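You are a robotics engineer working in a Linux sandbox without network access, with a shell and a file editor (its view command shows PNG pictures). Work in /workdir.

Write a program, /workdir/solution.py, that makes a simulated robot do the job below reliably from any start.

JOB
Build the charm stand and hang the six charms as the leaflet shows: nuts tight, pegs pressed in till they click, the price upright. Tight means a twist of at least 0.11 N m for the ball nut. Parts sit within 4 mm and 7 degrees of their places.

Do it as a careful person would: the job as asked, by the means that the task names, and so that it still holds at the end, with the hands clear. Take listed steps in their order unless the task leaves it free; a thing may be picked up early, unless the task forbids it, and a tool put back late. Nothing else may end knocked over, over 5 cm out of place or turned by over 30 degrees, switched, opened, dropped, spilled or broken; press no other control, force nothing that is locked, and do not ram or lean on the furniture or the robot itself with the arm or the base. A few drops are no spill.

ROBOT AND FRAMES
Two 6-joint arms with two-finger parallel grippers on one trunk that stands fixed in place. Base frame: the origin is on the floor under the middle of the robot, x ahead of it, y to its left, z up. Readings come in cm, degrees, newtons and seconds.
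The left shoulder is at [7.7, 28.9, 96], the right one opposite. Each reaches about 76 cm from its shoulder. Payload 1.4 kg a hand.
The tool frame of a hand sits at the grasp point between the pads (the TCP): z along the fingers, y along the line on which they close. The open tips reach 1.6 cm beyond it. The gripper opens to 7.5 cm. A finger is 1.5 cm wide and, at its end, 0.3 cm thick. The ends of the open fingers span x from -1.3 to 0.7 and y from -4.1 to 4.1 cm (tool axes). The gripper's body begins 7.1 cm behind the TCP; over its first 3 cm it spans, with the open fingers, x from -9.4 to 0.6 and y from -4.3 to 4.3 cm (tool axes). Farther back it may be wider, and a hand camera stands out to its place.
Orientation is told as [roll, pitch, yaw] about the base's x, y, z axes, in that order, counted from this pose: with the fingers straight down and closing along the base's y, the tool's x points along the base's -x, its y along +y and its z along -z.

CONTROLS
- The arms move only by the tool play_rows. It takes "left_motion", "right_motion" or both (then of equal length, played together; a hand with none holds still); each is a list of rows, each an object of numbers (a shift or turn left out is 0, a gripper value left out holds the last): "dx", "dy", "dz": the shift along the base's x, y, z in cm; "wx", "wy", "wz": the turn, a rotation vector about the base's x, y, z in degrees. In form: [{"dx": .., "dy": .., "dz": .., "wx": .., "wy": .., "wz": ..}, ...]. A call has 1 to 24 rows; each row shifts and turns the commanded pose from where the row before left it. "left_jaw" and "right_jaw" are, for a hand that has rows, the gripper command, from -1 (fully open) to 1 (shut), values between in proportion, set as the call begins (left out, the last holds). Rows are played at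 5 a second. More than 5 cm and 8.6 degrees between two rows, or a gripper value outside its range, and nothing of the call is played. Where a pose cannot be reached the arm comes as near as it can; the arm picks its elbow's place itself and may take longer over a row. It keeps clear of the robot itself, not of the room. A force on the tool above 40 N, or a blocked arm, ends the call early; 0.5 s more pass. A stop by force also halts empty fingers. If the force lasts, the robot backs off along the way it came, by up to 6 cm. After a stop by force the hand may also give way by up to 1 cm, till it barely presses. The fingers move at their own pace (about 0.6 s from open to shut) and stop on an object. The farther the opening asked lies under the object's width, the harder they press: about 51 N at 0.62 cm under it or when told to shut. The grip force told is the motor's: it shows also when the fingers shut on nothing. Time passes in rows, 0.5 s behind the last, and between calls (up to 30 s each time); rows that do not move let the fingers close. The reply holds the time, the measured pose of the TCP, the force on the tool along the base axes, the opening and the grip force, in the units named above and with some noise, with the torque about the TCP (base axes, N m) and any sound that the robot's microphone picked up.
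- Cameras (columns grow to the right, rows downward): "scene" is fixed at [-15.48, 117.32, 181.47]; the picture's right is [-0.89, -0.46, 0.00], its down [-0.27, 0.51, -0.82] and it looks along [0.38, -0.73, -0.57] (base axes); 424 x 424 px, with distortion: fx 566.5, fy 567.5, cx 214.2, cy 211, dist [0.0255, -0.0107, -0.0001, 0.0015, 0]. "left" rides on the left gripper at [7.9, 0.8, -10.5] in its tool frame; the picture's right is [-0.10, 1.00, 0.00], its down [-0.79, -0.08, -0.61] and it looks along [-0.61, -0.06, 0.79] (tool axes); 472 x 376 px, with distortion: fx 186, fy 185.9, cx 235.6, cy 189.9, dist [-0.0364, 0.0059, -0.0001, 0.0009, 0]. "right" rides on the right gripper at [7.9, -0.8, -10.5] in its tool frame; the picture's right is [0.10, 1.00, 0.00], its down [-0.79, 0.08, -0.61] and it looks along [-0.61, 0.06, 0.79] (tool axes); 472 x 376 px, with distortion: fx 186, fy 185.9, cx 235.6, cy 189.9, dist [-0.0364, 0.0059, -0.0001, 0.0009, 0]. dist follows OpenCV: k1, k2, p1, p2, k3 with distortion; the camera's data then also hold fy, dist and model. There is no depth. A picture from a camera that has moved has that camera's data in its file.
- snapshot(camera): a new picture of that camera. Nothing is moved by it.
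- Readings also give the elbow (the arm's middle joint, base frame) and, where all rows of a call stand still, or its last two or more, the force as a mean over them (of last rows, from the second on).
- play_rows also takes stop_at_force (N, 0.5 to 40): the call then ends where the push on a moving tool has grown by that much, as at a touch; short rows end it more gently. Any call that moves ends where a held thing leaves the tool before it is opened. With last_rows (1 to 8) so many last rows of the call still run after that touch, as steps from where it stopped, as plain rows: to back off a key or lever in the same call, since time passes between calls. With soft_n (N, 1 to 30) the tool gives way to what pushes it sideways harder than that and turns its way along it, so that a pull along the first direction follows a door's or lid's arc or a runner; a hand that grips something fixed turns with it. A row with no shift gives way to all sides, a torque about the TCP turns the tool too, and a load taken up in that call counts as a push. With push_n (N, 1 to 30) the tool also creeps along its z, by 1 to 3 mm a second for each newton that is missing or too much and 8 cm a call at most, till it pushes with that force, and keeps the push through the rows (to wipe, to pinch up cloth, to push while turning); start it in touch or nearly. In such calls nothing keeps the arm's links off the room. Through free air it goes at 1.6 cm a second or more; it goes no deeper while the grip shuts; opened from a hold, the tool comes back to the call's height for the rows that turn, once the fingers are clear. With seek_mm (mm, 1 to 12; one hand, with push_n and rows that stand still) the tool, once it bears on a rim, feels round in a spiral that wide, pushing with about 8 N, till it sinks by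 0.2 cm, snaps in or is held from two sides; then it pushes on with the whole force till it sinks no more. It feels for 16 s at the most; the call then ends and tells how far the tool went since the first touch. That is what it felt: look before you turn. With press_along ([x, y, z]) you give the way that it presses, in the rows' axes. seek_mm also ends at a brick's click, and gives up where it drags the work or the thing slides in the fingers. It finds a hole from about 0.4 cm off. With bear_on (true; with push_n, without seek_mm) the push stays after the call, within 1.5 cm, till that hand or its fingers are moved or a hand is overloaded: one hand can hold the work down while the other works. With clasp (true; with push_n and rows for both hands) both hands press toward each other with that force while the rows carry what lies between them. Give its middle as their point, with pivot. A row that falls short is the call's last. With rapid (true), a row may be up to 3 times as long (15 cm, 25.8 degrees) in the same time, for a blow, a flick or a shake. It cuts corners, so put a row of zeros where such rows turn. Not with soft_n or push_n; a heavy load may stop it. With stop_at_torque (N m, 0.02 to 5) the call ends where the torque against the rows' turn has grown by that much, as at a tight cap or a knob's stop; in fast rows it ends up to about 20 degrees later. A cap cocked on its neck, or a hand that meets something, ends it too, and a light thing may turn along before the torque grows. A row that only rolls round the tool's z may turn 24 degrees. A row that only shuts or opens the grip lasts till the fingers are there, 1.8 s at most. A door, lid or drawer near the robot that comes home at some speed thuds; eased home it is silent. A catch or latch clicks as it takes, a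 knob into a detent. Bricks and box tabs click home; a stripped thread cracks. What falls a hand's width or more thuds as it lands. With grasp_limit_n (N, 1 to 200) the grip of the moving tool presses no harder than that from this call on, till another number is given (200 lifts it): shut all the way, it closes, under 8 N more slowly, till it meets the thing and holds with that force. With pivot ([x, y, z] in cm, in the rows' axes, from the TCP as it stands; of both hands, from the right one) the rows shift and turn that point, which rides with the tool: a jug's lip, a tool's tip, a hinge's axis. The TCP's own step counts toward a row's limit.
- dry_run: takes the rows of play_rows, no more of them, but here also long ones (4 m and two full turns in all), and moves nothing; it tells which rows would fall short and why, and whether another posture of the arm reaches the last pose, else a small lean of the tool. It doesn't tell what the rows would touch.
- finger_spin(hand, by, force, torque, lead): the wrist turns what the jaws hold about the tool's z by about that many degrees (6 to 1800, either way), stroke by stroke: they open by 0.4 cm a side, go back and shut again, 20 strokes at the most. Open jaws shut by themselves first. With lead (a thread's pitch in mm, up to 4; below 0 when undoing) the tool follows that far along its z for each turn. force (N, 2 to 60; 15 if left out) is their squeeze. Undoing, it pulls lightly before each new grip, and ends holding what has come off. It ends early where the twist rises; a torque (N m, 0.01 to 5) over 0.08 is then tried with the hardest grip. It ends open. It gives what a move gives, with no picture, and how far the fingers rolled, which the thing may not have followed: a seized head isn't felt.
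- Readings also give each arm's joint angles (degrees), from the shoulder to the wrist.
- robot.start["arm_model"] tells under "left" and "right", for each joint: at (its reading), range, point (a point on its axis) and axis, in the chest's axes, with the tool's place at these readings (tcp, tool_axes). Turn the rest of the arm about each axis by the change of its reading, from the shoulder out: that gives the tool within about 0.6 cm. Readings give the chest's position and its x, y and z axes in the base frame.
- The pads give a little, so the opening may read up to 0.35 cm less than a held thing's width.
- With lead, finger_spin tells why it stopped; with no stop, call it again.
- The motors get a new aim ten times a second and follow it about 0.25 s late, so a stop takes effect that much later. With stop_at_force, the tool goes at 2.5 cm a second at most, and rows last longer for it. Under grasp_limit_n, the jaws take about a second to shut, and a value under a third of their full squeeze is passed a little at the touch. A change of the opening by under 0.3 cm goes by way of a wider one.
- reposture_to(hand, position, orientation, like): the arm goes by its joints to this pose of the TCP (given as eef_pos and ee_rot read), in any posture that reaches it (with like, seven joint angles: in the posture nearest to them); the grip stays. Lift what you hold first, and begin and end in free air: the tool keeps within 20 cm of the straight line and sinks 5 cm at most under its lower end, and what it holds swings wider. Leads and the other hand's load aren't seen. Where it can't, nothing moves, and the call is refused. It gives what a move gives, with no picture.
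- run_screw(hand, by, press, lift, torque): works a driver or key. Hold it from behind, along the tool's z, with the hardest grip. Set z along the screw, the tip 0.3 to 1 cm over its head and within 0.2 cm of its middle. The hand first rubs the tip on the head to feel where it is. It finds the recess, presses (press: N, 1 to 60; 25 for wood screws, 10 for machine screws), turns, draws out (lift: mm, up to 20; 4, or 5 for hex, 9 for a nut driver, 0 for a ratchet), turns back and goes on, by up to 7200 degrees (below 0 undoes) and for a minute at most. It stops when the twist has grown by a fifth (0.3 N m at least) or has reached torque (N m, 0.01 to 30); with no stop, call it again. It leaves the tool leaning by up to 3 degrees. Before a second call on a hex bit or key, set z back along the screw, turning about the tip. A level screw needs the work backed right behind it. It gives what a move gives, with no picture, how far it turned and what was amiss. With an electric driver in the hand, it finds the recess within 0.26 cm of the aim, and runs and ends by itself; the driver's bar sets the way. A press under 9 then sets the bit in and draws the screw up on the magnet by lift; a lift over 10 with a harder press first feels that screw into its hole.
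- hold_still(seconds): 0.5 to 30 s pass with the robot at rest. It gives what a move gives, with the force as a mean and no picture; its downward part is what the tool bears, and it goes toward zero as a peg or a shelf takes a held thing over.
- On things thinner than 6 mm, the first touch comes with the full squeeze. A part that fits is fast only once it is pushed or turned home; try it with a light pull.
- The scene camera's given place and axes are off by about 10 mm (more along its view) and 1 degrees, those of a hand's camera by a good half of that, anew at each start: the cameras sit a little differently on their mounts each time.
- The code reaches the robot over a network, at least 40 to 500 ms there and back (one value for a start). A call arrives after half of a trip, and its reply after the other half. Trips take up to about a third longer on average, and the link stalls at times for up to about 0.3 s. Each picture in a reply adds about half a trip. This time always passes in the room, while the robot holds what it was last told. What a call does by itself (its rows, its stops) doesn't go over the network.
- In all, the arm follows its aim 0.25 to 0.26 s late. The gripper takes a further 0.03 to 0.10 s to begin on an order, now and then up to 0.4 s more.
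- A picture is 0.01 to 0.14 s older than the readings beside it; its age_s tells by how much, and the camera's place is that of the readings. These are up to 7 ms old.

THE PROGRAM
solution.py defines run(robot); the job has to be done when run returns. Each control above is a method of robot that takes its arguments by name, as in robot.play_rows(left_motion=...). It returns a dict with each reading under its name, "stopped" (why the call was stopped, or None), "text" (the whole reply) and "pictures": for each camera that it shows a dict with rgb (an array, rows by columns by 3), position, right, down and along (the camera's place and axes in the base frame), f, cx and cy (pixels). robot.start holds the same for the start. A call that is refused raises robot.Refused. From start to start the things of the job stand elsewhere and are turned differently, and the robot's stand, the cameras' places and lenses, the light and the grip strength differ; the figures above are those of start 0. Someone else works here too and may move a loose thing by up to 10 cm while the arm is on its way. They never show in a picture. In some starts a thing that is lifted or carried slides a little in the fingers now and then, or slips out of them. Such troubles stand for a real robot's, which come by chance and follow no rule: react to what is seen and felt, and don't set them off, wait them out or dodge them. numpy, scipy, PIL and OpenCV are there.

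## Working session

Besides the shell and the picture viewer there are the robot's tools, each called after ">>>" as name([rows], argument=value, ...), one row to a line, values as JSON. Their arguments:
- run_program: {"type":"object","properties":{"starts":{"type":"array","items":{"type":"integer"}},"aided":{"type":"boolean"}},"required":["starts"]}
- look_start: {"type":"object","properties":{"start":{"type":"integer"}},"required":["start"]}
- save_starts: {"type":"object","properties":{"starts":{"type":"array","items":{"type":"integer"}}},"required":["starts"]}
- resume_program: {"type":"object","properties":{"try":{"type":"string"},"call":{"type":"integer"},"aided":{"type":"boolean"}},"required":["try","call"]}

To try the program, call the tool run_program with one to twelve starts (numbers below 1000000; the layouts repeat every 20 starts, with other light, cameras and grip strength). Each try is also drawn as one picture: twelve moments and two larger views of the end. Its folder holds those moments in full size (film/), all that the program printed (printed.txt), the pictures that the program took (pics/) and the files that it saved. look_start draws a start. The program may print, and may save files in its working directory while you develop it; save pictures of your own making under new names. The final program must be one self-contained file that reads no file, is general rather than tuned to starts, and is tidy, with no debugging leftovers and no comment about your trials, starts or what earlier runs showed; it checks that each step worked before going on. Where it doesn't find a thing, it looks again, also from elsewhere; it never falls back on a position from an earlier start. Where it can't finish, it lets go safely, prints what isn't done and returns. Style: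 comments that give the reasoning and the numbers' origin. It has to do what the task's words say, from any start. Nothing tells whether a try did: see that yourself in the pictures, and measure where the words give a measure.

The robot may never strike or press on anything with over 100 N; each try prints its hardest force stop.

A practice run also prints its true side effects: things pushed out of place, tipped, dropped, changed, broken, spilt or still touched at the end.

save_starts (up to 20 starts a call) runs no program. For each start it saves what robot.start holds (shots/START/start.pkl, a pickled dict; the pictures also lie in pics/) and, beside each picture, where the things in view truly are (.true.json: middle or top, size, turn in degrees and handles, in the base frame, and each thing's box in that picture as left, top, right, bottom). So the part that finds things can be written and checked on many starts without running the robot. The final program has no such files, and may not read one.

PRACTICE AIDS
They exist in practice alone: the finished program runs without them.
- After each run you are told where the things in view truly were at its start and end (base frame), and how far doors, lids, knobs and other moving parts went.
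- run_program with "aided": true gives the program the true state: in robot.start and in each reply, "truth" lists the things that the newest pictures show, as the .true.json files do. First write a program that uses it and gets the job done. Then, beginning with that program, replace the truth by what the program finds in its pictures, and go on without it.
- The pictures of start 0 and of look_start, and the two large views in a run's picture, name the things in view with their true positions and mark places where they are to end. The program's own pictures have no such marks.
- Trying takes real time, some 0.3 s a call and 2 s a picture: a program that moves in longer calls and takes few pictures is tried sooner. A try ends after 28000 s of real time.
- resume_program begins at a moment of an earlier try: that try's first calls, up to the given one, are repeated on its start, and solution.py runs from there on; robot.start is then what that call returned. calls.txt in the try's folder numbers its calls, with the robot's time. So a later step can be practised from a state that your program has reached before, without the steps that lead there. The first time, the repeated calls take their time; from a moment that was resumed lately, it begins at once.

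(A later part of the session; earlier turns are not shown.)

```bash
cd /workdir && cp -r src /tmp/src_033 && cat src/10_geometry.py src/30_parts.py
```

```text
import contextlib
import itertools
import math
import re
from collections import namedtuple

import cv2
import numpy as np
from scipy.optimize import linear_sum_assignment
from scipy.sparse.csgraph import dijkstra
from scipy.spatial import ConvexHull
from scipy.spatial.transform import Rotation

cv2.setNumThreads(1)

# ---------------------------------------------------------------- geometry
# Lengths are cm and angles degrees. A pose is a 4 x 4 matrix.

X, Y, Z = np.eye(3)
DOWN = np.diag([-1.0, 1.0, -1.0])  # the tool's axes at roll = pitch = yaw = 0
HANDS = ("left", "right")
SIDE = {"left": 1, "right": -1}
OTHER = {"left": "right", "right": "left"}
TABLE = 74.0  # height of the table top, triangulated with the hand cameras


def norm(v):
    return float(np.linalg.norm(v))


def unit(v):
    v = np.asarray(v, float)
    return v / np.maximum(np.linalg.norm(v, axis=-1, keepdims=True), 1e-12)


def rot(v):
    """The turn that a rotation vector stands for."""
    return cv2.Rodrigues(np.radians(np.asarray(v, float)))[0]


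def rotvec(R):
    return Rotation.from_matrix(R[:3, :3]).as_rotvec(degrees=True)


def pose(p=(0, 0, 0), R=None):
    T = np.eye(4)
    T[:3, 3] = p
    if R is not None:
        T[:3, :3] = R
    return T


def inv(T):
    return pose(-T[:3, :3].T @ T[:3, 3], T[:3, :3].T)


def apply(T, P):
    return np.asarray(P, float) @ T[:3, :3].T + T[:3, 3]


def shifted(T, d):
    return pose(T[:3, 3] + d, T[:3, :3])


def turned(T, w, about):
    """T turned by the rotation vector w round a point."""
    R = rot(w)
    return pose(R @ (T[:3, 3] - about) + about, R @ T[:3, :3])


def between(A, B, s):
    """The pose at the share s of the straight way from A to B."""
    w = rotvec(B[:3, :3] @ A[:3, :3].T)
    return pose(A[:3, 3] + s * (B[:3, 3] - A[:3, 3]), rot(s * w) @ A[:3, :3])


def gap(A, B):
    """Distance and angle between two poses."""
    return norm(A[:3, 3] - B[:3, 3]), norm(rotvec(A[:3, :3] @ B[:3, :3].T))


def heading(T):
    return math.degrees(math.atan2(T[1, 0] - T[0, 1], T[0, 0] + T[1, 1]))


def wrap(angle, period=360.0):
    return (angle + period / 2) % period - period / 2


def flat(x, y, yaw, z=TABLE):
    return pose([x, y, z], rot([0, 0, yaw]))


def tool(p, yaw=0.0, lean=0.0, roll=0.0):
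    """A tool pose whose fingers lean from straight down towards the heading yaw."""
    return pose(p, rot([0, 0, yaw]) @ rot([0, -lean, 0]) @ DOWN @ rot([0, 0, roll]))


# ---------------------------------------------------------------- kinematics
# Link lengths and ranges are those of robot.start["arm_model"]. Its third joint
# is a dummy and is left out, so a posture has six angles.

UPPER, FORE, BEND = 26.4, 25.224, 13.76  # the elbow is straight at a reading of BEND
WRIST, HAND, CRANK = 7.4, 16.63, 4.4     # the TCP lies CRANK beside the roll axis
# The ranges that are used: the shoulder leans back only so far that the elbow stays over
# the robot's own stand, and the elbow stays short of straight.
JOINT_MIN = np.array([-85.0, -35, BEND + 8, -86, 6, -116])
JOINT_MAX = np.array([100.0, 116, 165, 86, 174, 116])


def arm_base(hand):
    return np.array([6.0, 30.0 * SIDE[hand], 96.0])


def posture(hand, T):
    """Joint angles for a tool pose, or for each of an array of them. Beyond reach the elbow is straight."""
    s = SIDE[hand]
    x, y, z, p = (np.moveaxis(T[..., :3, i], -1, 0) for i in range(4))
    w = ((p - HAND * z - CRANK * x).T - arm_base(hand)).T
    az = np.arctan2(w[1], w[0])
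    ca, sa = np.cos(az), np.sin(az)
    lean = np.arctan2(z[0] * ca + z[1] * sa, -z[2])
    side = np.arcsin(np.clip(z[1] * ca - z[0] * sa, -1, 1))
    r = np.hypot(w[0], w[1]) - 2.0 - WRIST * np.sin(lean)
    h = w[2] + WRIST * np.cos(lean)
    elbow = np.arccos(np.clip((r * r + h * h - UPPER ** 2 - FORE ** 2) / (2 * UPPER * FORE), -1, 1))
    shoulder = np.arctan2(r, h) - np.arctan2(FORE * np.sin(elbow), UPPER + FORE * np.cos(elbow))
    axis5 = np.array([np.cos(lean) * ca, np.cos(lean) * sa, np.sin(lean)])
    roll = np.arctan2((y * axis5).sum(0), -(x * axis5).sum(0))
    q = np.degrees(np.stack([-s * az, shoulder, elbow, -lean - shoulder - elbow, s * side, -s * roll], -1))
    return q + [0, 0, BEND, 180 - BEND, 90, 0]


def leeway(q):
    """How far a posture, or each of many, is from the nearest end of a joint's range."""
    return np.minimum(q - JOINT_MIN, JOINT_MAX - q).min(-1)


def chain(hand, q):
    """The tool's pose at a posture, and a point and the direction of each joint's axis."""
    s = SIDE[hand]
    lean = 180 - q[1] - q[2] - q[3]
    a, b = math.radians(q[1]), math.radians(q[1] + q[2] - BEND)
    swing = rot([0, 0, -s * q[0]])
    out, across = swing[:, 0], swing[:, 1]
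    leaned = swing @ rot([0, -lean, 0])
    R = leaned @ rot([s * (q[4] - 90), 0, 0]) @ DOWN @ rot([0, 0, -s * q[5]])
    shoulder = arm_base(hand) + 2.0 * out
    elbow = shoulder + UPPER * (math.sin(a) * out + math.cos(a) * Z)
    wrist = elbow + FORE * (math.sin(b) * out + math.cos(b) * Z)
    cross = wrist - WRIST * leaned[:, 2]
    T = pose(cross + HAND * R[:, 2] + CRANK * R[:, 0], R)
    points = np.array([arm_base(hand), shoulder, elbow, wrist, cross, cross])
    return T, points, np.array([-s * Z, across, across, across, s * leaned[:, 0], -s * R[:, 2]])


def jacobian(hand, q):
    """Shift (cm) and turn (degrees) of the tool, in base axes, per degree of each joint."""
    T, points, axes = chain(hand, q)
    return np.vstack([np.radians(np.cross(axes, T[:3, 3] - points)).T, axes.T])
# ---------------------------------------------------------------- the kit
# The sizes come from fitting these shapes to close pictures of the parts. A part's x
# points to the back of the stand, its y to the left as seen from the front, its z up.

# A material's colour is (log R/G, log G/B) relative to the table's, how far that may stray
# along and across its hue, and the range of its lightness (log G) relative to the table's.
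COLOURS = {
    "walnut": (0.26, 0.20, 0.13, 0.055, -1.9, -0.40),
    "oak": (0.18, 0.27, 0.11, 0.040, -1.6, 0.25),
    "birch": (0.125, 0.225, 0.10, 0.040, -1.3, 0.25),
    "teal": (-0.52, 0.07, 0.25, 0.090, -1.2, 0.30),
    "star": (0.21, 0.95, 0.48, 0.110, -1.3, 0.30),
    "flower": (0.44, -0.08, 0.20, 0.085, -1.5, 0.10),
    "cloud": (-0.28, -0.35, 0.27, 0.110, -1.7, 0.10),
    "butterfly": (0.31, -0.36, 0.24, 0.110, -2.0, -0.20),
    "tree": (-0.28, 0.56, 0.30, 0.120, -1.5, 0.10),
    "house": (0.78, 0.21, 0.32, 0.090, -2.0, -0.30),
    "black": (0.03, 0.04, 0.20, 0.130, -4.0, -0.90),
    "white": (0.03, 0.05, 0.14, 0.070, -3.0, 0.60),
    "steel": (0.01, 0.01, 0.16, 0.090, -3.0, 0.60),
}
M = {name: i for i, name in enumerate(COLOURS)}
PALETTE = np.array(list(COLOURS.values()), np.float32)
CHARMS = ("star", "flower", "cloud", "butterfly", "tree", "house")  # the leaflet's order, from the left

POSTS = ("post 0", "post 1")
PLINTH_TOP, POST_X, POST_Y, SLOT_X, SLOT_DEPTH = 1.8, 2.2, 14.2, -3.43, 1.1
TENON, POST, STUD = 1.6, 12.5, 3.3            # lengths of a post's three pieces
RAIL_HEIGHT, PEG_PITCH, PEG_Z, DOWEL_Y = 2.4, 4.6, 1.3, 4.6
PIN, PEG_END = 1.15, -4.85                    # a peg's ends, from its shoulder
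DOWEL, HEADER_HEIGHT, RING = 1.5, 4.5, 1.4    # RING is the outer radius of a charm's ring
RING_HEIGHT = {"star": 5.6, "flower": 5.6, "cloud": 4.8, "butterfly": 5.5, "tree": 5.5, "house": 5.5}
CHARM_SLOTS = [(x, y) for x in (-9.0, 0.0, 9.0) for y in (2.8, -2.8)]
WEIGHT = {"post": 0.45, "rail": 0.9, "header": 0.35, "price": 0.1}  # newtons, from the arm's sag


def kind_of(name):
    return "charm" if name in CHARMS else name.split()[0]


def peg_y(i):
    return (2.5 - i) * PEG_PITCH


def lobes(circles, middle):
    """The outline of overlapping (y, z, radius) circles, all round a point within them."""
    t = np.radians(np.arange(0, 360, 10))
    rays = np.column_stack([np.cos(t), np.sin(t)])
    c = np.array(circles)
    along = rays @ (c[:, :2] - middle).T
    square = along ** 2 - ((c[:, :2] - middle) ** 2).sum(1) + c[:, 2] ** 2
    return middle + rays * np.where(square > 0, along + np.sqrt(np.abs(square)), 0).max(1)[:, None]


def mirrored(half):
    """A whole outline from its side with y > 0, given from the bottom to the apex."""
    return half + [(-y, z) for y, z in half[-2::-1]]


def charm_outlines():
    fifths = np.radians(np.arange(90, 450, 36))
    star = [(r * math.cos(t), -3.48 + r * math.sin(t)) for t, r in zip(fifths, itertools.cycle((1.68, 0.75)))]
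    petals = [(1.05 * math.cos(t), -3.45 + 1.05 * math.sin(t), 0.6) for t in fifths[::2]]
    wings = [(s * y, z, r) for s in (1, -1) for y, z, r in ((0.78, -2.7, 0.82), (0.65, -4.15, 0.65))]
    puffs = [(0.9, -3.4, 0.7), (-0.9, -3.4, 0.7), (0, -2.7, 0.9), (0, -3.4, 0.7)]
    return {"star": star,
            "flower": lobes(petals + [(0, -3.45, 0.9)], np.array([0, -3.45])),
            "cloud": lobes(puffs, np.array([0, -3.2])),
            "butterfly": lobes(wings + [(0, -3.3, 0.8)], np.array([0, -3.3])),
            "tree": mirrored([(1.6, -4.8), (0.75, -3.6), (1.2, -3.6), (0, -1.8)]),
            "house": mirrored([(1.25, -4.8), (1.25, -3.4), (1.6, -3.4), (0, -1.8)])}


def kit_shapes():
    walnut, oak, birch = M["walnut"], M["oak"], M["birch"]
    origin = np.zeros(3)
    plinth = Shape().box((-5, -16.2, 0), (5, 16.2, PLINTH_TOP), walnut).slot((SLOT_X, 0, PLINTH_TOP), 0.6, 6.13, walnut)
    rail = Shape().box((-0.9, -16, 0), (0.9, 16, RAIL_HEIGHT), oak)
    header = Shape().box((-0.5, -6.2, 0), (0.5, 6.2, HEADER_HEIGHT), M["teal"])
    for s in (1, -1):
        plinth.slot((POST_X, s * POST_Y, PLINTH_TOP), 1.23, 1.23, walnut)
        rail.bore((0, s * POST_Y, RAIL_HEIGHT), Z, 0.32, oak).bore((0, s * DOWEL_Y, RAIL_HEIGHT), Z, 0.31, oak)
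        header.lathe((0, s * DOWEL_Y, 0), Z, [(-DOWEL, 0.28), (0, 0.28)], walnut, (True, False))
    for i in range(6):
        rail.bore((-0.9, peg_y(i), PEG_Z), -X, 0.3, oak)
    post = Shape().box((-0.9, -0.9, 0), (0.9, 0.9, POST), M["white"]).box((-0.57, -0.57, -TENON), (0.57, 0.57, 0), oak)
    post.lathe(origin, Z, [(POST, 0.28), (POST + STUD, 0.28)], M["steel"], (False, True))
    peg = Shape().lathe(origin, X, [(0, 0.26), (PIN - 0.1, 0.26), (PIN, 0.2)], walnut, (False, True))
    peg.lathe(origin, X, [(-3.0, 0.4), (0, 0.4)], walnut, (False, True))
    peg.lathe(origin, X, [(PEG_END, 0.47), (-4.5, 0.7), (-4.1, 0.7), (-3.0, 0.4)], walnut, (True, False))
    ball = [(1.1 + 1.3 * math.sin(a), 1.3 * math.cos(a)) for a in np.radians(np.linspace(-57.8, 67.4, 8))]
    charm_rack = Shape().box((-11, -5.5, 0), (11, 5.5, 2.0), birch)
    for x, y in CHARM_SLOTS:
        charm_rack.slot((x, y, 2.0), 1.0, 3.5, birch)
    shapes = {"plinth": plinth, "rail": rail, "header": header, "post": post, "peg": peg, "charm rack": charm_rack,
              "nut": Shape().lathe(origin, Z, ball, walnut),
              "price": Shape().box((-0.25, -3, 0), (0.25, 3, 4.8), M["black"]),
              "kit rack": Shape().box((-2, -6.4, 0), (18.5, 6.4, 2.4), birch),
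              "peg rack": Shape().box((-1.23, -12.5, 0), (1.23, 12.5, 1.35), birch)}
    hoop = circle(X, 10)[0] * RING
    for name, outline in charm_outlines().items():
        shapes[name] = Shape().prism(outline, -0.4, 0.4, M[name], opaque=False)
        shapes[name].solid(cuboid((-0.4, -0.6, -4.0), (0.4, 0.6, -2.9)))
        shapes[name].solid(np.vstack([hoop - 0.12 * X, hoop + 0.12 * X]), opaque=False)
    return shapes


# What each rack holds, and where. The charms' slots are told apart by colour.
RACKS = {"kit rack": {"price": (0, 0, 1.3), "header": (8, 0, 2.4), "post 0": (16.5, 3.5, 2.4), "post 1": (16.5, -3.5, 2.4)},
         "peg rack": {f"peg {i}": (2.19, (2.5 - i) * 4.2, 1.86) for i in range(6)}}

# A finger's two edges that stand out against the room in its own camera's picture, from
# the tip back, with y counted outward from the pad.
FINGER_OUTER = [(0.67, 0.12, 1.67), (0.67, 0.43, 0.01), (0.73, 0.67, -1.49), (0.74, 1.63, -3.79)]
FINGER_INNER = [(-0.33, 0.02, 1.78), (-1.79, 0.0, 0.13), (-4.1, 0.16, -2.49)]


def finger_shape(s):
    """The finger on the side s of the tool's y: a triangular plate that thins towards its tip."""
    def layers(*rows):
        return [(x, s * y, z) for z, back, inner, outer in rows for x in (back, 0.7) for y in (inner, outer)]

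    shape = Shape().solid(layers((1.7, -0.4, 0, 0.2), (-1.5, -3.25, 0.05, 0.75)), spacing=0.45)
    shape.solid(layers((-1.5, -3.25, 0.05, 0.75), (-3, -4.9, 0.15, 1.4)))
    shape.solid(layers((-3, -4.9, 0.15, 1.4), (-4.5, -9.4, 0.2, 2.3), (-6, -9.4, 0.2, 2.6)), spacing=1.0)
    for edge, out in ((FINGER_OUTER, s * Y), (FINGER_INNER, -s * Y)):
        points = np.array(edge) * [1, s, 1]
            shape.straight(a, b, out + 3 * X - 3 * Z, out - 3 * X + 3 * Z, M["black"])
    return shape


def palm_shape():
    """The gripper's slides and motor, and the hand camera on its stalk."""
    ring = circle(Z, 10)[0] * 3.0 - CRANK * X
    shape = Shape().solid(cuboid((-9.4, -4.6, -8.3), (0.6, 4.6, -5.8)), spacing=1.1)
    shape.solid(np.vstack([ring - 8.3 * Z, ring - 20 * Z]), spacing=1.4)
    shape.solid(cuboid((6.8, -2.0, -12.6), (9.6, 2.0, -9.7)), opaque=False, spacing=1.1)
    return shape.solid(cuboid((-1.5, -1, -11.6), (6.8, 1, -10.6)), opaque=False, spacing=1.1)
```

```bash
cd /workdir && cat src/40_vision.py
```

```text
# ---------------------------------------------------------------- pictures


def sample(image, uv):
    count = uv.size // 2
    grid = np.zeros((count // 512 + 1, 512, 2), np.float32)  # remap takes no long rows
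    grid.reshape(-1, 2)[:count] = uv.reshape(-1, 2)
    values = cv2.remap(image, grid, None, cv2.INTER_LINEAR, borderMode=cv2.BORDER_REPLICATE)
    return values.reshape(-1, *image.shape[2:])[:count].reshape(uv.shape[:-1] + image.shape[2:])


def likeness(tint, colour):
    """From 0 to 1: how well tints (two log ratios and lightness) fit rows of the palette."""
    u, v, along, across, darkest, lightest = np.moveaxis(colour, -1, 0)
    size = np.hypot(u, v)
    a = ((tint[..., 0] * u + tint[..., 1] * v) / size - size) / along
    b = (tint[..., 0] * v - tint[..., 1] * u) / (size * across)
    c = np.maximum(np.maximum(darkest - tint[..., 2], tint[..., 2] - lightest), 0) / 0.12
    a *= a
    return np.exp(-0.5 * (a * a + b * b + c * c))


class Picture:
    """A hand camera's picture with its lens."""

    def __init__(self, data, hand):
        self.hand = hand
        self.rgb = np.asarray(data["rgb"], np.float32) / 255
        self.size = np.array(self.rgb.shape[1::-1])
        self.f = np.array([data["f"], data.get("fy", data["f"])])
        self.centre = np.array([data["cx"], data["cy"]])
        self.dist = np.array(data.get("dist", np.zeros(5)), float)
        log = np.log(cv2.GaussianBlur(self.rgb, (0, 0), 0.8) + 0.02)
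        self.tint = np.dstack([log[..., 0] - log[..., 1], log[..., 1] - log[..., 2], log[..., 1]])
        self.maps = {}

    def project(self, Q):
        depth = np.maximum(Q[..., 2], 0.1)
        x, y = Q[..., 0] / depth, Q[..., 1] / depth
        r = np.minimum(x * x + y * y, 4)
        k1, k2, p1, p2 = self.dist[:4]
        k = 1 + r * (k1 + k2 * r)
        uv = np.stack([x * k + 2 * p1 * x * y + p2 * (r + 2 * x * x), y * k + p1 * (r + 2 * y * y) + 2 * p2 * x * y], -1)
        return uv * self.f + self.centre

    def within(self, Q, uv, margin=4):
        return (Q[..., 2] > 2) & (uv > margin).all(-1) & (uv < self.size - 1 - margin).all(-1)

    def map(self, material):
        if material not in self.maps:
            self.maps[material] = likeness(self.tint, PALETTE[material]).astype(np.float32)
        return self.maps[material]

    def lookup(self, Q, material):
        """The likeness to a material at points in the camera's frame; 0 outside the picture."""
        uv = self.project(Q)
        return sample(self.map(material), uv) * self.within(Q, uv, 0)

    def rate(self, probes, poses):
        """For each pose in the camera's frame: the material inside an outline, less that outside it."""
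        points = np.einsum("kij,nj->kni", poses[:, :3, :3], probes[:, :6].reshape(-1, 3)) + poses[:, None, :3, 3]
        points = points.reshape(len(poses), -1, 2, 3).astype(np.float32)
        total = np.zeros(len(poses))
        for material in np.unique(probes[:, 6]).astype(int):
            found = self.lookup(points[:, probes[:, 6] == material], material)
            total += (found[..., 0] * (1 - found[..., 1])).sum(1)
        return total / len(probes)

    def steps(self, marks, uv, normal, reach):
        """Looks across each edge, reach pixels either way, for the step of colour that it should make.

        Returns each pixel's exact offset and score, and whether the edge can be seen where it should be."""
        t = np.arange(-reach - 2, reach + 3.0)
        path = uv[:, None] + t[:, None] * normal[:, None]
        side = 0.8 * normal[:, None, ::-1] * [1, -1]
        rgb = (sample(self.rgb, path) + sample(self.rgb, path + side) + sample(self.rgb, path - side)) / 3
        tint = sample(self.tint, path)
        material, kind = marks[:, 10].astype(int), marks[:, 11, None]
        like = likeness(tint, PALETTE[material][:, None])
        inside, outside = like[:, :-4], like[:, 4:]
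        step = rgb[:, 2:] - rgb[:, :-2]
        size = np.linalg.norm(step, axis=2)
        before, at, after = size[:, :-2], size[:, 1:-1], size[:, 2:]
        peak = (at > before) & (at >= after)
        offset = t[2:-2] + np.where(peak, (before - after) / np.minimum(2 * (before - 2 * at + after), -1e-6), 0)
        pale = (material >= M["white"])[:, None]  # as pale as the room, so anything may lie beyond
        fitting = np.select([kind == HOLE, kind == CREASE, pale],
                            [(0.2 + 0.8 * outside) * (step[:, 1:-1].sum(2) > 0), 0.5 * inside * outside, 0.1 + 0.9 * inside],
                            (0.05 + 0.95 * inside) * (1 - 0.9 * outside))
        middle = [reach, reach + 4]
        dark = likeness(tint[:, middle], PALETTE[M["black"]]).min(1) > 0.5
        blends = (like[:, middle].min(1) > 0.4) & (kind[:, 0] == OUTLINE) & (~pale[:, 0] | (at[:, reach] < 0.03))
        return offset, peak * fitting * at ** 2 / (at ** 2 + 0.05 ** 2), ~dark & ~blends

    def match(self, marks, uv, normal, spread):
        """Each edge's likeliest offset within about spread pixels, its weight, and whether it can be seen."""
        offset, score, visible = self.steps(marks, uv, normal, int(2.5 * spread.max()) + 1)
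        score = score * np.exp(-0.5 * (offset / spread[:, None]) ** 2)
        best = np.arange(len(score)), score.argmax(1)
        return offset[best], score[best] ** 2 / (score.sum(1) + 0.05), visible


# ---------------------------------------------------------------- the estimate
# The readings are off by degrees, but mostly through a constant offset in each joint. One
# Kalman filter holds those offsets, the cameras' seats and the pose of each thing, and is
# corrected by the things' edges in every picture. So a held part and its hole are always
# placed by the same measure.

SLACK = np.array([0.1, 0.1, 0.1, 0.2, 0.2, 0.2])  # what constant offsets leave unexplained at the tool
ON_TABLE = np.array([1.0, 1.0, 0, 0, 0, 2.5])            # the ways in which a thing slides, per cm
IN_FINGERS = np.array([0.15, 0.02, 0.15, 0.4, 2.0, 0.4])  # and how a part settles in a grip, in the tool's axes
# Pegs slide in the grooves of their rack, and the rail sways on the loose posts.
SHIFTY = {("peg", "peg rack"): [0.6, 0, 0, 0, 0, 0], ("rail", "plinth"): [0.4, 0.25, 0.1, 0.1, 1.5, 0.8]}
JOINT_OFFSETS = np.array([1.0, 2.0, 2.0, 3.5, 2.5, 4.0])


def twist(d):
    return pose(d[:3], rot(d[3:]))


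def twists(d):
    poses = np.tile(np.eye(4), (len(d), 1, 1))
    poses[:, :3, :3] = Rotation.from_rotvec(d[:, 3:], degrees=True).as_matrix()
    poses[:, :3, 3] = d[:, :3]
    return poses


def carry(T):
    """Turns a small shift and turn of a frame into those of the frame in which T is its pose."""
    R, (x, y, z) = T[:3, :3], np.radians(T[:3, 3])
    A = np.zeros((6, 6))
    A[:3, :3] = A[3:, 3:] = R
    A[:3, 3:] = np.array([[0, -z, y], [z, 0, -x], [-y, x, 0]]) @ R
    return A


class Frame:
    """A thing, hand or camera, with its pose in its parent's frame."""

    def __init__(self, name, shape=None, parent=None, local=None):
        self.name, self.shape, self.parent = name, shape, parent
        self.local = np.eye(4) if local is None else local
        self.rows = None       # its six places in the filter
        # For edges across x and across y: how many of their points the last picture could show,
        # and how many of those were where they should be.
        self.tally = np.zeros((2, 2), int)

    @property
    def seen(self):
        return self.tally[0].sum()

    @property
    def agreement(self):
        return self.tally[1].sum() / max(self.seen, 1)

    @property
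    def pose(self):
        return self.local if self.parent is None else self.parent.pose @ self.local

    def under(self, other):
        return self is other or (self.parent is not None and self.parent.under(other))

    def response(self, n):
        """How it moves, in its own axes, with each of the filter's n numbers."""
        J = np.zeros((6, n)) if self.parent is None else carry(inv(self.local)) @ self.parent.response(n)
        if self.rows is not None:
            J[:, self.rows] += np.eye(6)
        return J

    def nudge(self, d):
        self.local = self.local @ twist(d)


class Joints(Frame):
    """The end of an arm: its joint readings plus their offsets."""

    def __init__(self, hand):
        super().__init__(hand + " joints")
        self.hand, self.q, self.offset = hand, np.zeros(6), np.zeros(6)

    def read(self, q):
        self.q = q
        self.local = chain(self.hand, q + self.offset)[0]

    def response(self, n):
        J = np.zeros((6, n))
        J[:, self.rows] = np.kron(np.eye(2), self.local[:3, :3].T) @ jacobian(self.hand, self.q + self.offset)
        return J

    def nudge(self, d):
        self.offset = self.offset + d
        self.read(self.q)


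class Scene:
    """All that is known about where things are."""

    def __init__(self, mounts):
        self.shapes = kit_shapes()
        self.frames, self.things, self.lost = [], {}, {}
        self.cov = np.zeros((0, 0))
        self.white = {}
        self.random = np.random.default_rng(0)
        self.joints, self.tools, self.eyes, self.fingers = {}, {}, {}, {}
        palm = palm_shape()
        for hand in HANDS:
            self.joints[hand] = self.track(Joints(hand), JOINT_OFFSETS)
            self.tools[hand] = self.track(Frame(hand, palm, self.joints[hand]), SLACK)
            self.eyes[hand] = self.track(Frame(hand + " camera", None, self.tools[hand], mounts[hand]),
                                         [0.5, 0.5, 0.8, 0.6, 0.6, 0.6])
            self.fingers[hand] = [Frame(hand + " finger", finger_shape(s), self.tools[hand]) for s in (1, -1)]

    def __getitem__(self, name):
        return self.things[name]

    def track(self, frame, spread):
        frame.rows = slice(len(self.cov), len(self.cov) + 6)
        self.cov = np.pad(self.cov, (0, 6))
        self.frames.append(frame)
        self.doubt(frame, spread)
        return frame

    def doubt(self, frame, spread):
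        self.cov[frame.rows, frame.rows] += np.diag(np.square(spread))

    def put(self, name, parent, local, spread):
        """Enters a thing, or gives it a new parent and pose."""
        if name not in self.things:
            shape = self.shapes.get(name) or self.shapes[name.split()[0]]
            self.things[name] = self.lost.pop(name, None) or self.track(Frame(name, shape), np.zeros(6))
        thing = self.things[name]
        thing.parent, thing.local = parent, local.copy()
        self.cov[thing.rows] = self.cov[:, thing.rows] = 0
        self.doubt(thing, spread)
        return thing

    def forget(self, name):
        for thing in self.family(self[name]):
            self.lost[thing.name] = self.things.pop(thing.name)

    def state(self):
        return self.cov.copy(), [dict(vars(frame)) for frame in self.frames]

    def restore(self, state):
        self.cov = state[0].copy()
        for frame, fields in zip(self.frames, state[1]):
            vars(frame).update(fields)

    def fade(self, frame, home, keep):
        """Keeps only that share of how a frame differs from its home pose."""
        frame.local = between(home, frame.local, keep)
        self.cov[frame.rows] *= keep
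        self.cov[:, frame.rows] *= keep

    def read(self, hand, q, width):
        """Takes new readings. The unexplained part of the error fades as the arm moves on."""
        joints, tool_frame = self.joints[hand], self.tools[hand]
        moved = norm(q - joints.q)
        keep = math.exp(-moved / 60 - 0.05 * min(moved, 1))
        joints.read(q)
        self.fade(tool_frame, np.eye(4), keep)
        self.doubt(tool_frame, SLACK * math.sqrt(1 - keep ** 2))
        self.doubt(joints, np.full(6, 0.004 * math.sqrt(moved)))
        for s, finger in zip((1, -1), self.fingers[hand]):
            finger.local = pose(s * width / 2 * Y)

    def relative(self, frame, other):
        """How frame moves against other, in other's axes, with each of the filter's numbers."""
        n = len(self.cov)
        return carry(inv(other.pose) @ frame.pose) @ frame.response(n) - other.response(n)

    def uncertainty(self, frame, other, point=(0, 0, 0)):
        """Standard deviations, along frame's axes, of its point against other."""
        J = carry(pose(-np.asarray(point, float))) @ self.relative(other, frame)
        return np.sqrt(np.diag(J @ self.cov @ J.T))

    def bodies(self):
        return [*self.things.values(), *self.tools.values(), *self.fingers["left"], *self.fingers["right"]]

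    def balance(self, pic):
        """Takes out the camera's colour cast, which the table in its first picture gives."""
        if pic.hand not in self.white:
            grid = np.stack(np.meshgrid(np.arange(30.0, 70), np.arange(-35.0, 35), [TABLE]), -1).reshape(-1, 3)
            Q = apply(inv(self.eyes[pic.hand].pose), grid)
            uv = pic.project(Q)
            tints = sample(pic.tint, uv[pic.within(Q, uv)][None])[0]
            self.white[pic.hand] = np.median(tints[tints[:, 2] > np.percentile(tints[:, 2], 55)], axis=0)
        pic.tint -= self.white[pic.hand]

    def marks(self, pic, things):
        """Points about 3 pixels apart on the visible edges: rows as from Shape.edges, and whose they are."""
        camera = self.eyes[pic.hand].pose
        to_camera = inv(camera)
        rows, points = [np.zeros((0, 13))], [np.zeros((0, 3))]
        for i, thing in enumerate(things):
            T = to_camera @ thing.pose
            E = thing.shape.edges(inv(T)[:3, 3])
            Q = apply(T, E[:, :3])
            uv = pic.project(Q)
            length = np.linalg.norm(pic.project(Q + 0.01 * E[:, 3:6] @ T[:3, :3].T) - uv, axis=1) * 100 * E[:, 9]
            keep = pic.within(Q, uv) & (np.diff(np.floor(np.cumsum(np.minimum(length, 3)) / 3), prepend=0) > 0)
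            keep &= Q[:, 2] > 6  # nearer than that, a millimetre is more than the search reaches
            rows.append(np.column_stack([E[keep], np.full(keep.sum(), i)]))
            points.append(Q[keep])
        rows, points = np.vstack(rows), np.vstack(points)
        rays, free = unit(points), np.ones(len(rows), bool)
        for body in self.bodies():
            T = to_camera @ body.pose
            back = inv(T)
            own = np.array([thing is body for thing in things])[rows[:, 12].astype(int)]
            gripper = body.name not in self.things
            for planes, middle, radius, opaque in body.shape.solids:
                middle = apply(T, middle)
                near = free & (np.linalg.norm(np.cross(rays, middle), axis=1) < radius + 0.3) & ~(own & gripper)
                if opaque and near.any():
                    # The gripper is taken a little larger, so that its edges aren't mistaken for a part's.
                    free[near] = ~blocked(back[:3, 3], apply(back, points[near]), planes, 0.15 if gripper else -0.02)
        return rows[free]

    def linearise(self, pic, things, marks):
        """Where the marks fall in the picture, their normals, their depth and their response.

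        That is given both to a move in the camera's axes and to each of the filter's numbers."""
        eye = self.eyes[pic.hand]
        to_camera = inv(eye.pose)
        owner = marks[:, 12].astype(int)
        T = np.array([to_camera @ thing.pose for thing in things])[owner]
        Q, tangent, out = np.einsum("nij,nkj->kni", T[:, :3, :3], marks[:, :9].reshape(-1, 3, 3))
        Q = Q + T[:, :3, 3]
        uv = pic.project(Q)
        lens = np.stack([(pic.project(Q + 0.01 * axis) - uv) * 100 for axis in np.eye(3)], -1)
        normal = unit(np.einsum("nij,nj->ni", lens, tangent)[:, ::-1] * [1, -1])
        G = np.einsum("ni,nij->nj", normal, lens)
        sign = np.where((G * out).sum(1) < 0, -1, 1)[:, None]
        G = sign * np.hstack([G, np.radians(np.cross(Q, G))])
        J = np.zeros((len(marks), len(self.cov)))
        for i in np.unique(owner):
            J[owner == i] = G[owner == i] @ self.relative(things[i], eye)
        return uv, normal * sign, Q[:, 2], G, J

    def correct(self, J, offset, weight, moved):
        """One step of the iterated filter; moved is how far the earlier steps went."""
        used = np.nonzero(J.any(0))[0]
        J, cov = J[:, used], self.cov[:, used]
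        information = J.T @ (J * weight[:, None])
        gain = np.linalg.solve(np.eye(len(used)) + cov[used] @ information, cov.T).T
        total = gain @ (J.T @ (weight * offset) + information @ moved[used])
        for frame in self.frames:
            frame.nudge((total - moved)[frame.rows])
        gained = gain @ information @ cov.T
        return total, (gained + gained.T) / 2

    def anneal(self, score, G, cov):
        """The offsets, by a move with that covariance, which put most marks on steps; and their log odds."""
        count, reach = len(G), score.shape[1] // 2
        A = G @ np.linalg.cholesky(cov + 1e-9 * np.eye(6))
        moves = self.random.normal(size=(700, 6)) * np.linspace(0, 1.6, 700)[:, None]
        for blur in (4.0, 2.6, 1.7, 1.1, 1.0):
            table = np.minimum(cv2.filter2D(score, -1, np.exp(-0.5 * (np.arange(-9.0, 10) / blur) ** 2)[None]), 1)
            columns = np.clip(np.rint(moves @ A.T).astype(int) + reach, 0, 2 * reach)
            odds = table[np.arange(count), columns].sum(1) * 0.6 / (1 + count / 120) - 0.5 * (moves ** 2).sum(1)
            best = moves[np.argsort(-odds)[:15]]
            # Steps that move the marks by about the blur, and so go far along what few marks fix.
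            stride = np.linalg.cholesky(np.linalg.inv(np.eye(6) + A.T @ A * 6 / (count * blur ** 2)))
            moves = np.vstack([best, np.repeat(best, 20, 0) + self.random.normal(size=(300, 6)) @ stride.T])
        return A @ best[0], odds.max()

    def surprise(self, thing):
        """The covariance of what may happen to a thing unannounced: a push, or a slide in the fingers."""
        if thing.parent in self.tools.values():
            A = carry(inv(thing.local)) * IN_FINGERS * 5
        elif thing.parent is None:
            A = np.diag(ON_TABLE * 0.7)
        else:
            A = np.diag(SHIFTY.get((kind_of(thing.name), thing.parent.name), np.zeros(6)))
        return A @ A.T

    def catch(self, pic, things, marks):
        """Brings the estimate near enough for a narrow search, the best seen things first.

        Each move is tried on a whole thing's edges, so that no edge is taken for its neighbour."""
        eye, owner = self.eyes[pic.hand], marks[:, 12].astype(int)
        families = [np.array([other.under(thing) for other in things])[owner] for thing in things]
        moved, told = np.zeros(len(self.cov)), np.zeros_like(self.cov)
        for thing, family in sorted(zip(things, families), key=lambda pair: -pair[1].sum()):
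            own = marks[family][::max(1, math.ceil(family.sum() / 160))]
            if len(own) < 8 or thing.rows is None:
                continue
            uv, normal, _, G, J = self.linearise(pic, things, own)
            R, extra = self.relative(thing, eye), self.surprise(thing)
            covs = [R @ self.cov @ R.T, R @ self.cov @ R.T + R[:, thing.rows] @ extra @ R[:, thing.rows].T]
            reach = 2.2 * math.sqrt(((G @ covs[1]) * G).sum(1).max())
            if reach < 3:
                continue
            score = pic.steps(own, uv, normal, int(min(reach + 4, 45)))[1]
            offset, odds = self.anneal(score, G, covs[0])
            if extra.any():
                other, other_odds = self.anneal(score, G, covs[1])
                if other_odds > odds + 4:
                    log("   surprise", thing.name, odds, other_odds, np.abs(other).max())  #D
                    self.cov[thing.rows, thing.rows] += extra
                    offset = other
            hits = pic.match(own, uv + offset[:, None] * normal, normal, np.full(len(own), 1.5))[1]
            step, gained = self.correct(J, offset, hits * (hits.mean() > 0.15) * 8 / (8 + len(own)), 0 * moved)
            moved, told = moved + step, told + gained
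            self.cov -= gained
        self.cov += told
        return moved

    def fit(self, pic, things):
        """Draws the estimate onto the picture, first by a wide search and then by a narrow one."""
        for thing in things:
            thing.tally = np.zeros((2, 2), int)
        moved = self.catch(pic, things, self.marks(pic, things)) if things else None
        marks = self.marks(pic, things) if things else []
        if len(marks) < 8:
            return
        owner = marks[:, 12].astype(int)
        # The errors along one thing's edges go together, so many points count for less each.
        crowd = 1 + np.bincount(owner)[owner] / 30
        for spread in (2.2, 1.6, 1.2, 1.0):
            uv, normal, depth, G, J = self.linearise(pic, things, marks)
            offset, weight, visible = pic.match(marks, uv, normal, np.hypot(spread, 0.04 * pic.f[0] / depth))
            variance = (0.3 ** 2 + (0.02 * pic.f[0] / depth) ** 2 + 0.1 * (spread - 1) ** 2) * crowd
            moved, gained = self.correct(J, offset, weight / variance, moved)
        self.cov -= gained
        telling = visible & (marks[:, 11] == OUTLINE)
        for i, thing in enumerate(things):
            own = telling & (owner == i)
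            axes = (inv(self.eyes[pic.hand].pose) @ self.root(thing).pose)[:3, :2]
            across = np.abs(G[own, :3] @ axes).argmax(1)
            thing.tally = np.array([np.bincount(k, minlength=2) for k in (across, across[weight[own] > 0.2])])

    def probes(self, pic, things, frame, margin, most=70, eye=None):
        """Pairs of points just inside and outside the coloured outlines, in frame's axes.

        With eye, a point in those axes, they are all taken, not only those that pic should show."""
        if eye is None:
            marks = self.marks(pic, things)
        rows = []
        for i, thing in enumerate(things):
            T = inv(frame.pose) @ thing.pose
            E = marks[marks[:, 12] == i] if eye is None else thing.shape.edges(apply(inv(T), eye))
            E = E[(E[:, 11] == OUTLINE) & (E[:, 10] < M["white"])]
            P, out = apply(T, E[:, :3]), E[:, 6:9] @ T[:3, :3].T
            rows.append(np.column_stack([P - min(margin, 0.45) * out, P + margin * out, E[:, 10], E[:, 9]]))
        rows = np.vstack(rows)
        if len(rows) > most:
            share = np.cumsum(np.ones(len(rows)) if eye is None else rows[:, 7])
            rows = rows[np.searchsorted(share, (np.arange(most) + 0.5) * share[-1] / most)]
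        return rows

    def climb(self, pic, probes, start, spread, rounds=4, tries=200):
        """A random search for the best pose near start, in ever smaller steps."""
        for i in range(rounds):
            steps = self.random.normal(size=(tries, 6)) * spread * 0.55 ** i
            steps[0] = 0
            poses = start @ twists(steps)
            rating = pic.rate(probes, poses)
            start = poses[rating.argmax()]
        return start, rating.max()

    def aim(self, pic, things):
        """Turns a camera whose direction is still vague until the known things fall into place."""
        eye = self.eyes[pic.hand]
        probes = self.probes(pic, things, eye, 0.8, 120)
        if len(probes) > 20:
            turn = self.climb(pic, probes, np.eye(4), [0, 0, 0, 4, 4, 3], 4, 700)[0]
            marks = self.marks(pic, things)
            uv, normal, _, _, J = self.linearise(pic, things, marks)
            points = np.array([apply(turn @ inv(eye.pose) @ things[int(m[12])].pose, m[:3]) for m in marks])
            offset = ((pic.project(points) - uv) * normal).sum(1)
            self.cov -= self.correct(J, offset, np.full(len(marks), 0.3 / len(marks)), np.zeros(len(self.cov)))[1]

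    def seat(self, pic):
        """Finds how the camera sits on its hand from where the open fingers show."""
        eye, fingers = self.eyes[pic.hand], self.fingers[pic.hand]
        probes = self.probes(pic, fingers, eye, 0.25, 80)
        eye.local = eye.local @ inv(self.climb(pic, probes, np.eye(4), [0.6, 0.6, 0.9, 0, 0, 0], 5, 400)[0])
        self.fit(pic, fingers)
        return min(finger.agreement for finger in fingers) > 0.6

    def root(self, thing):
        return thing if thing.parent is None else self.root(thing.parent)

    def family(self, thing):
        return [other for other in self.things.values() if other.under(thing)]

    def search(self, pic, things, places, headings):
        """The best pose on the table for things[0] and what it carries, and its rating."""
        camera = self.eyes[pic.hand].pose
        to_camera = inv(camera)
        found = []
        for angle in headings:
            eye = rot([0, 0, -angle]) @ (camera[:3, 3] - places.mean(0))
            probes = self.probes(pic, things, things[0], 1.0, 40, eye)
            poses = np.tile(flat(0, 0, angle), (len(places), 1, 1))
            poses[:, :3, 3] = places
            rating = pic.rate(probes, to_camera @ poses)
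            found += [(rating[i], poses[i]) for i in np.argsort(-rating)[:2]]
        best = None, 0.0
        for _, T in sorted(found, key=lambda f: -f[0])[:6]:
            probes = self.probes(pic, things, things[0], 0.5, 90, apply(inv(T), camera[:3, 3]))
            T, rating = self.climb(pic, probes, to_camera @ T, [0.7, 0.7, 0, 0, 0, 3 * (len(headings) > 1)], 3, 80)
            best = max(best, (camera @ T, rating), key=lambda f: f[1])
        return best
```

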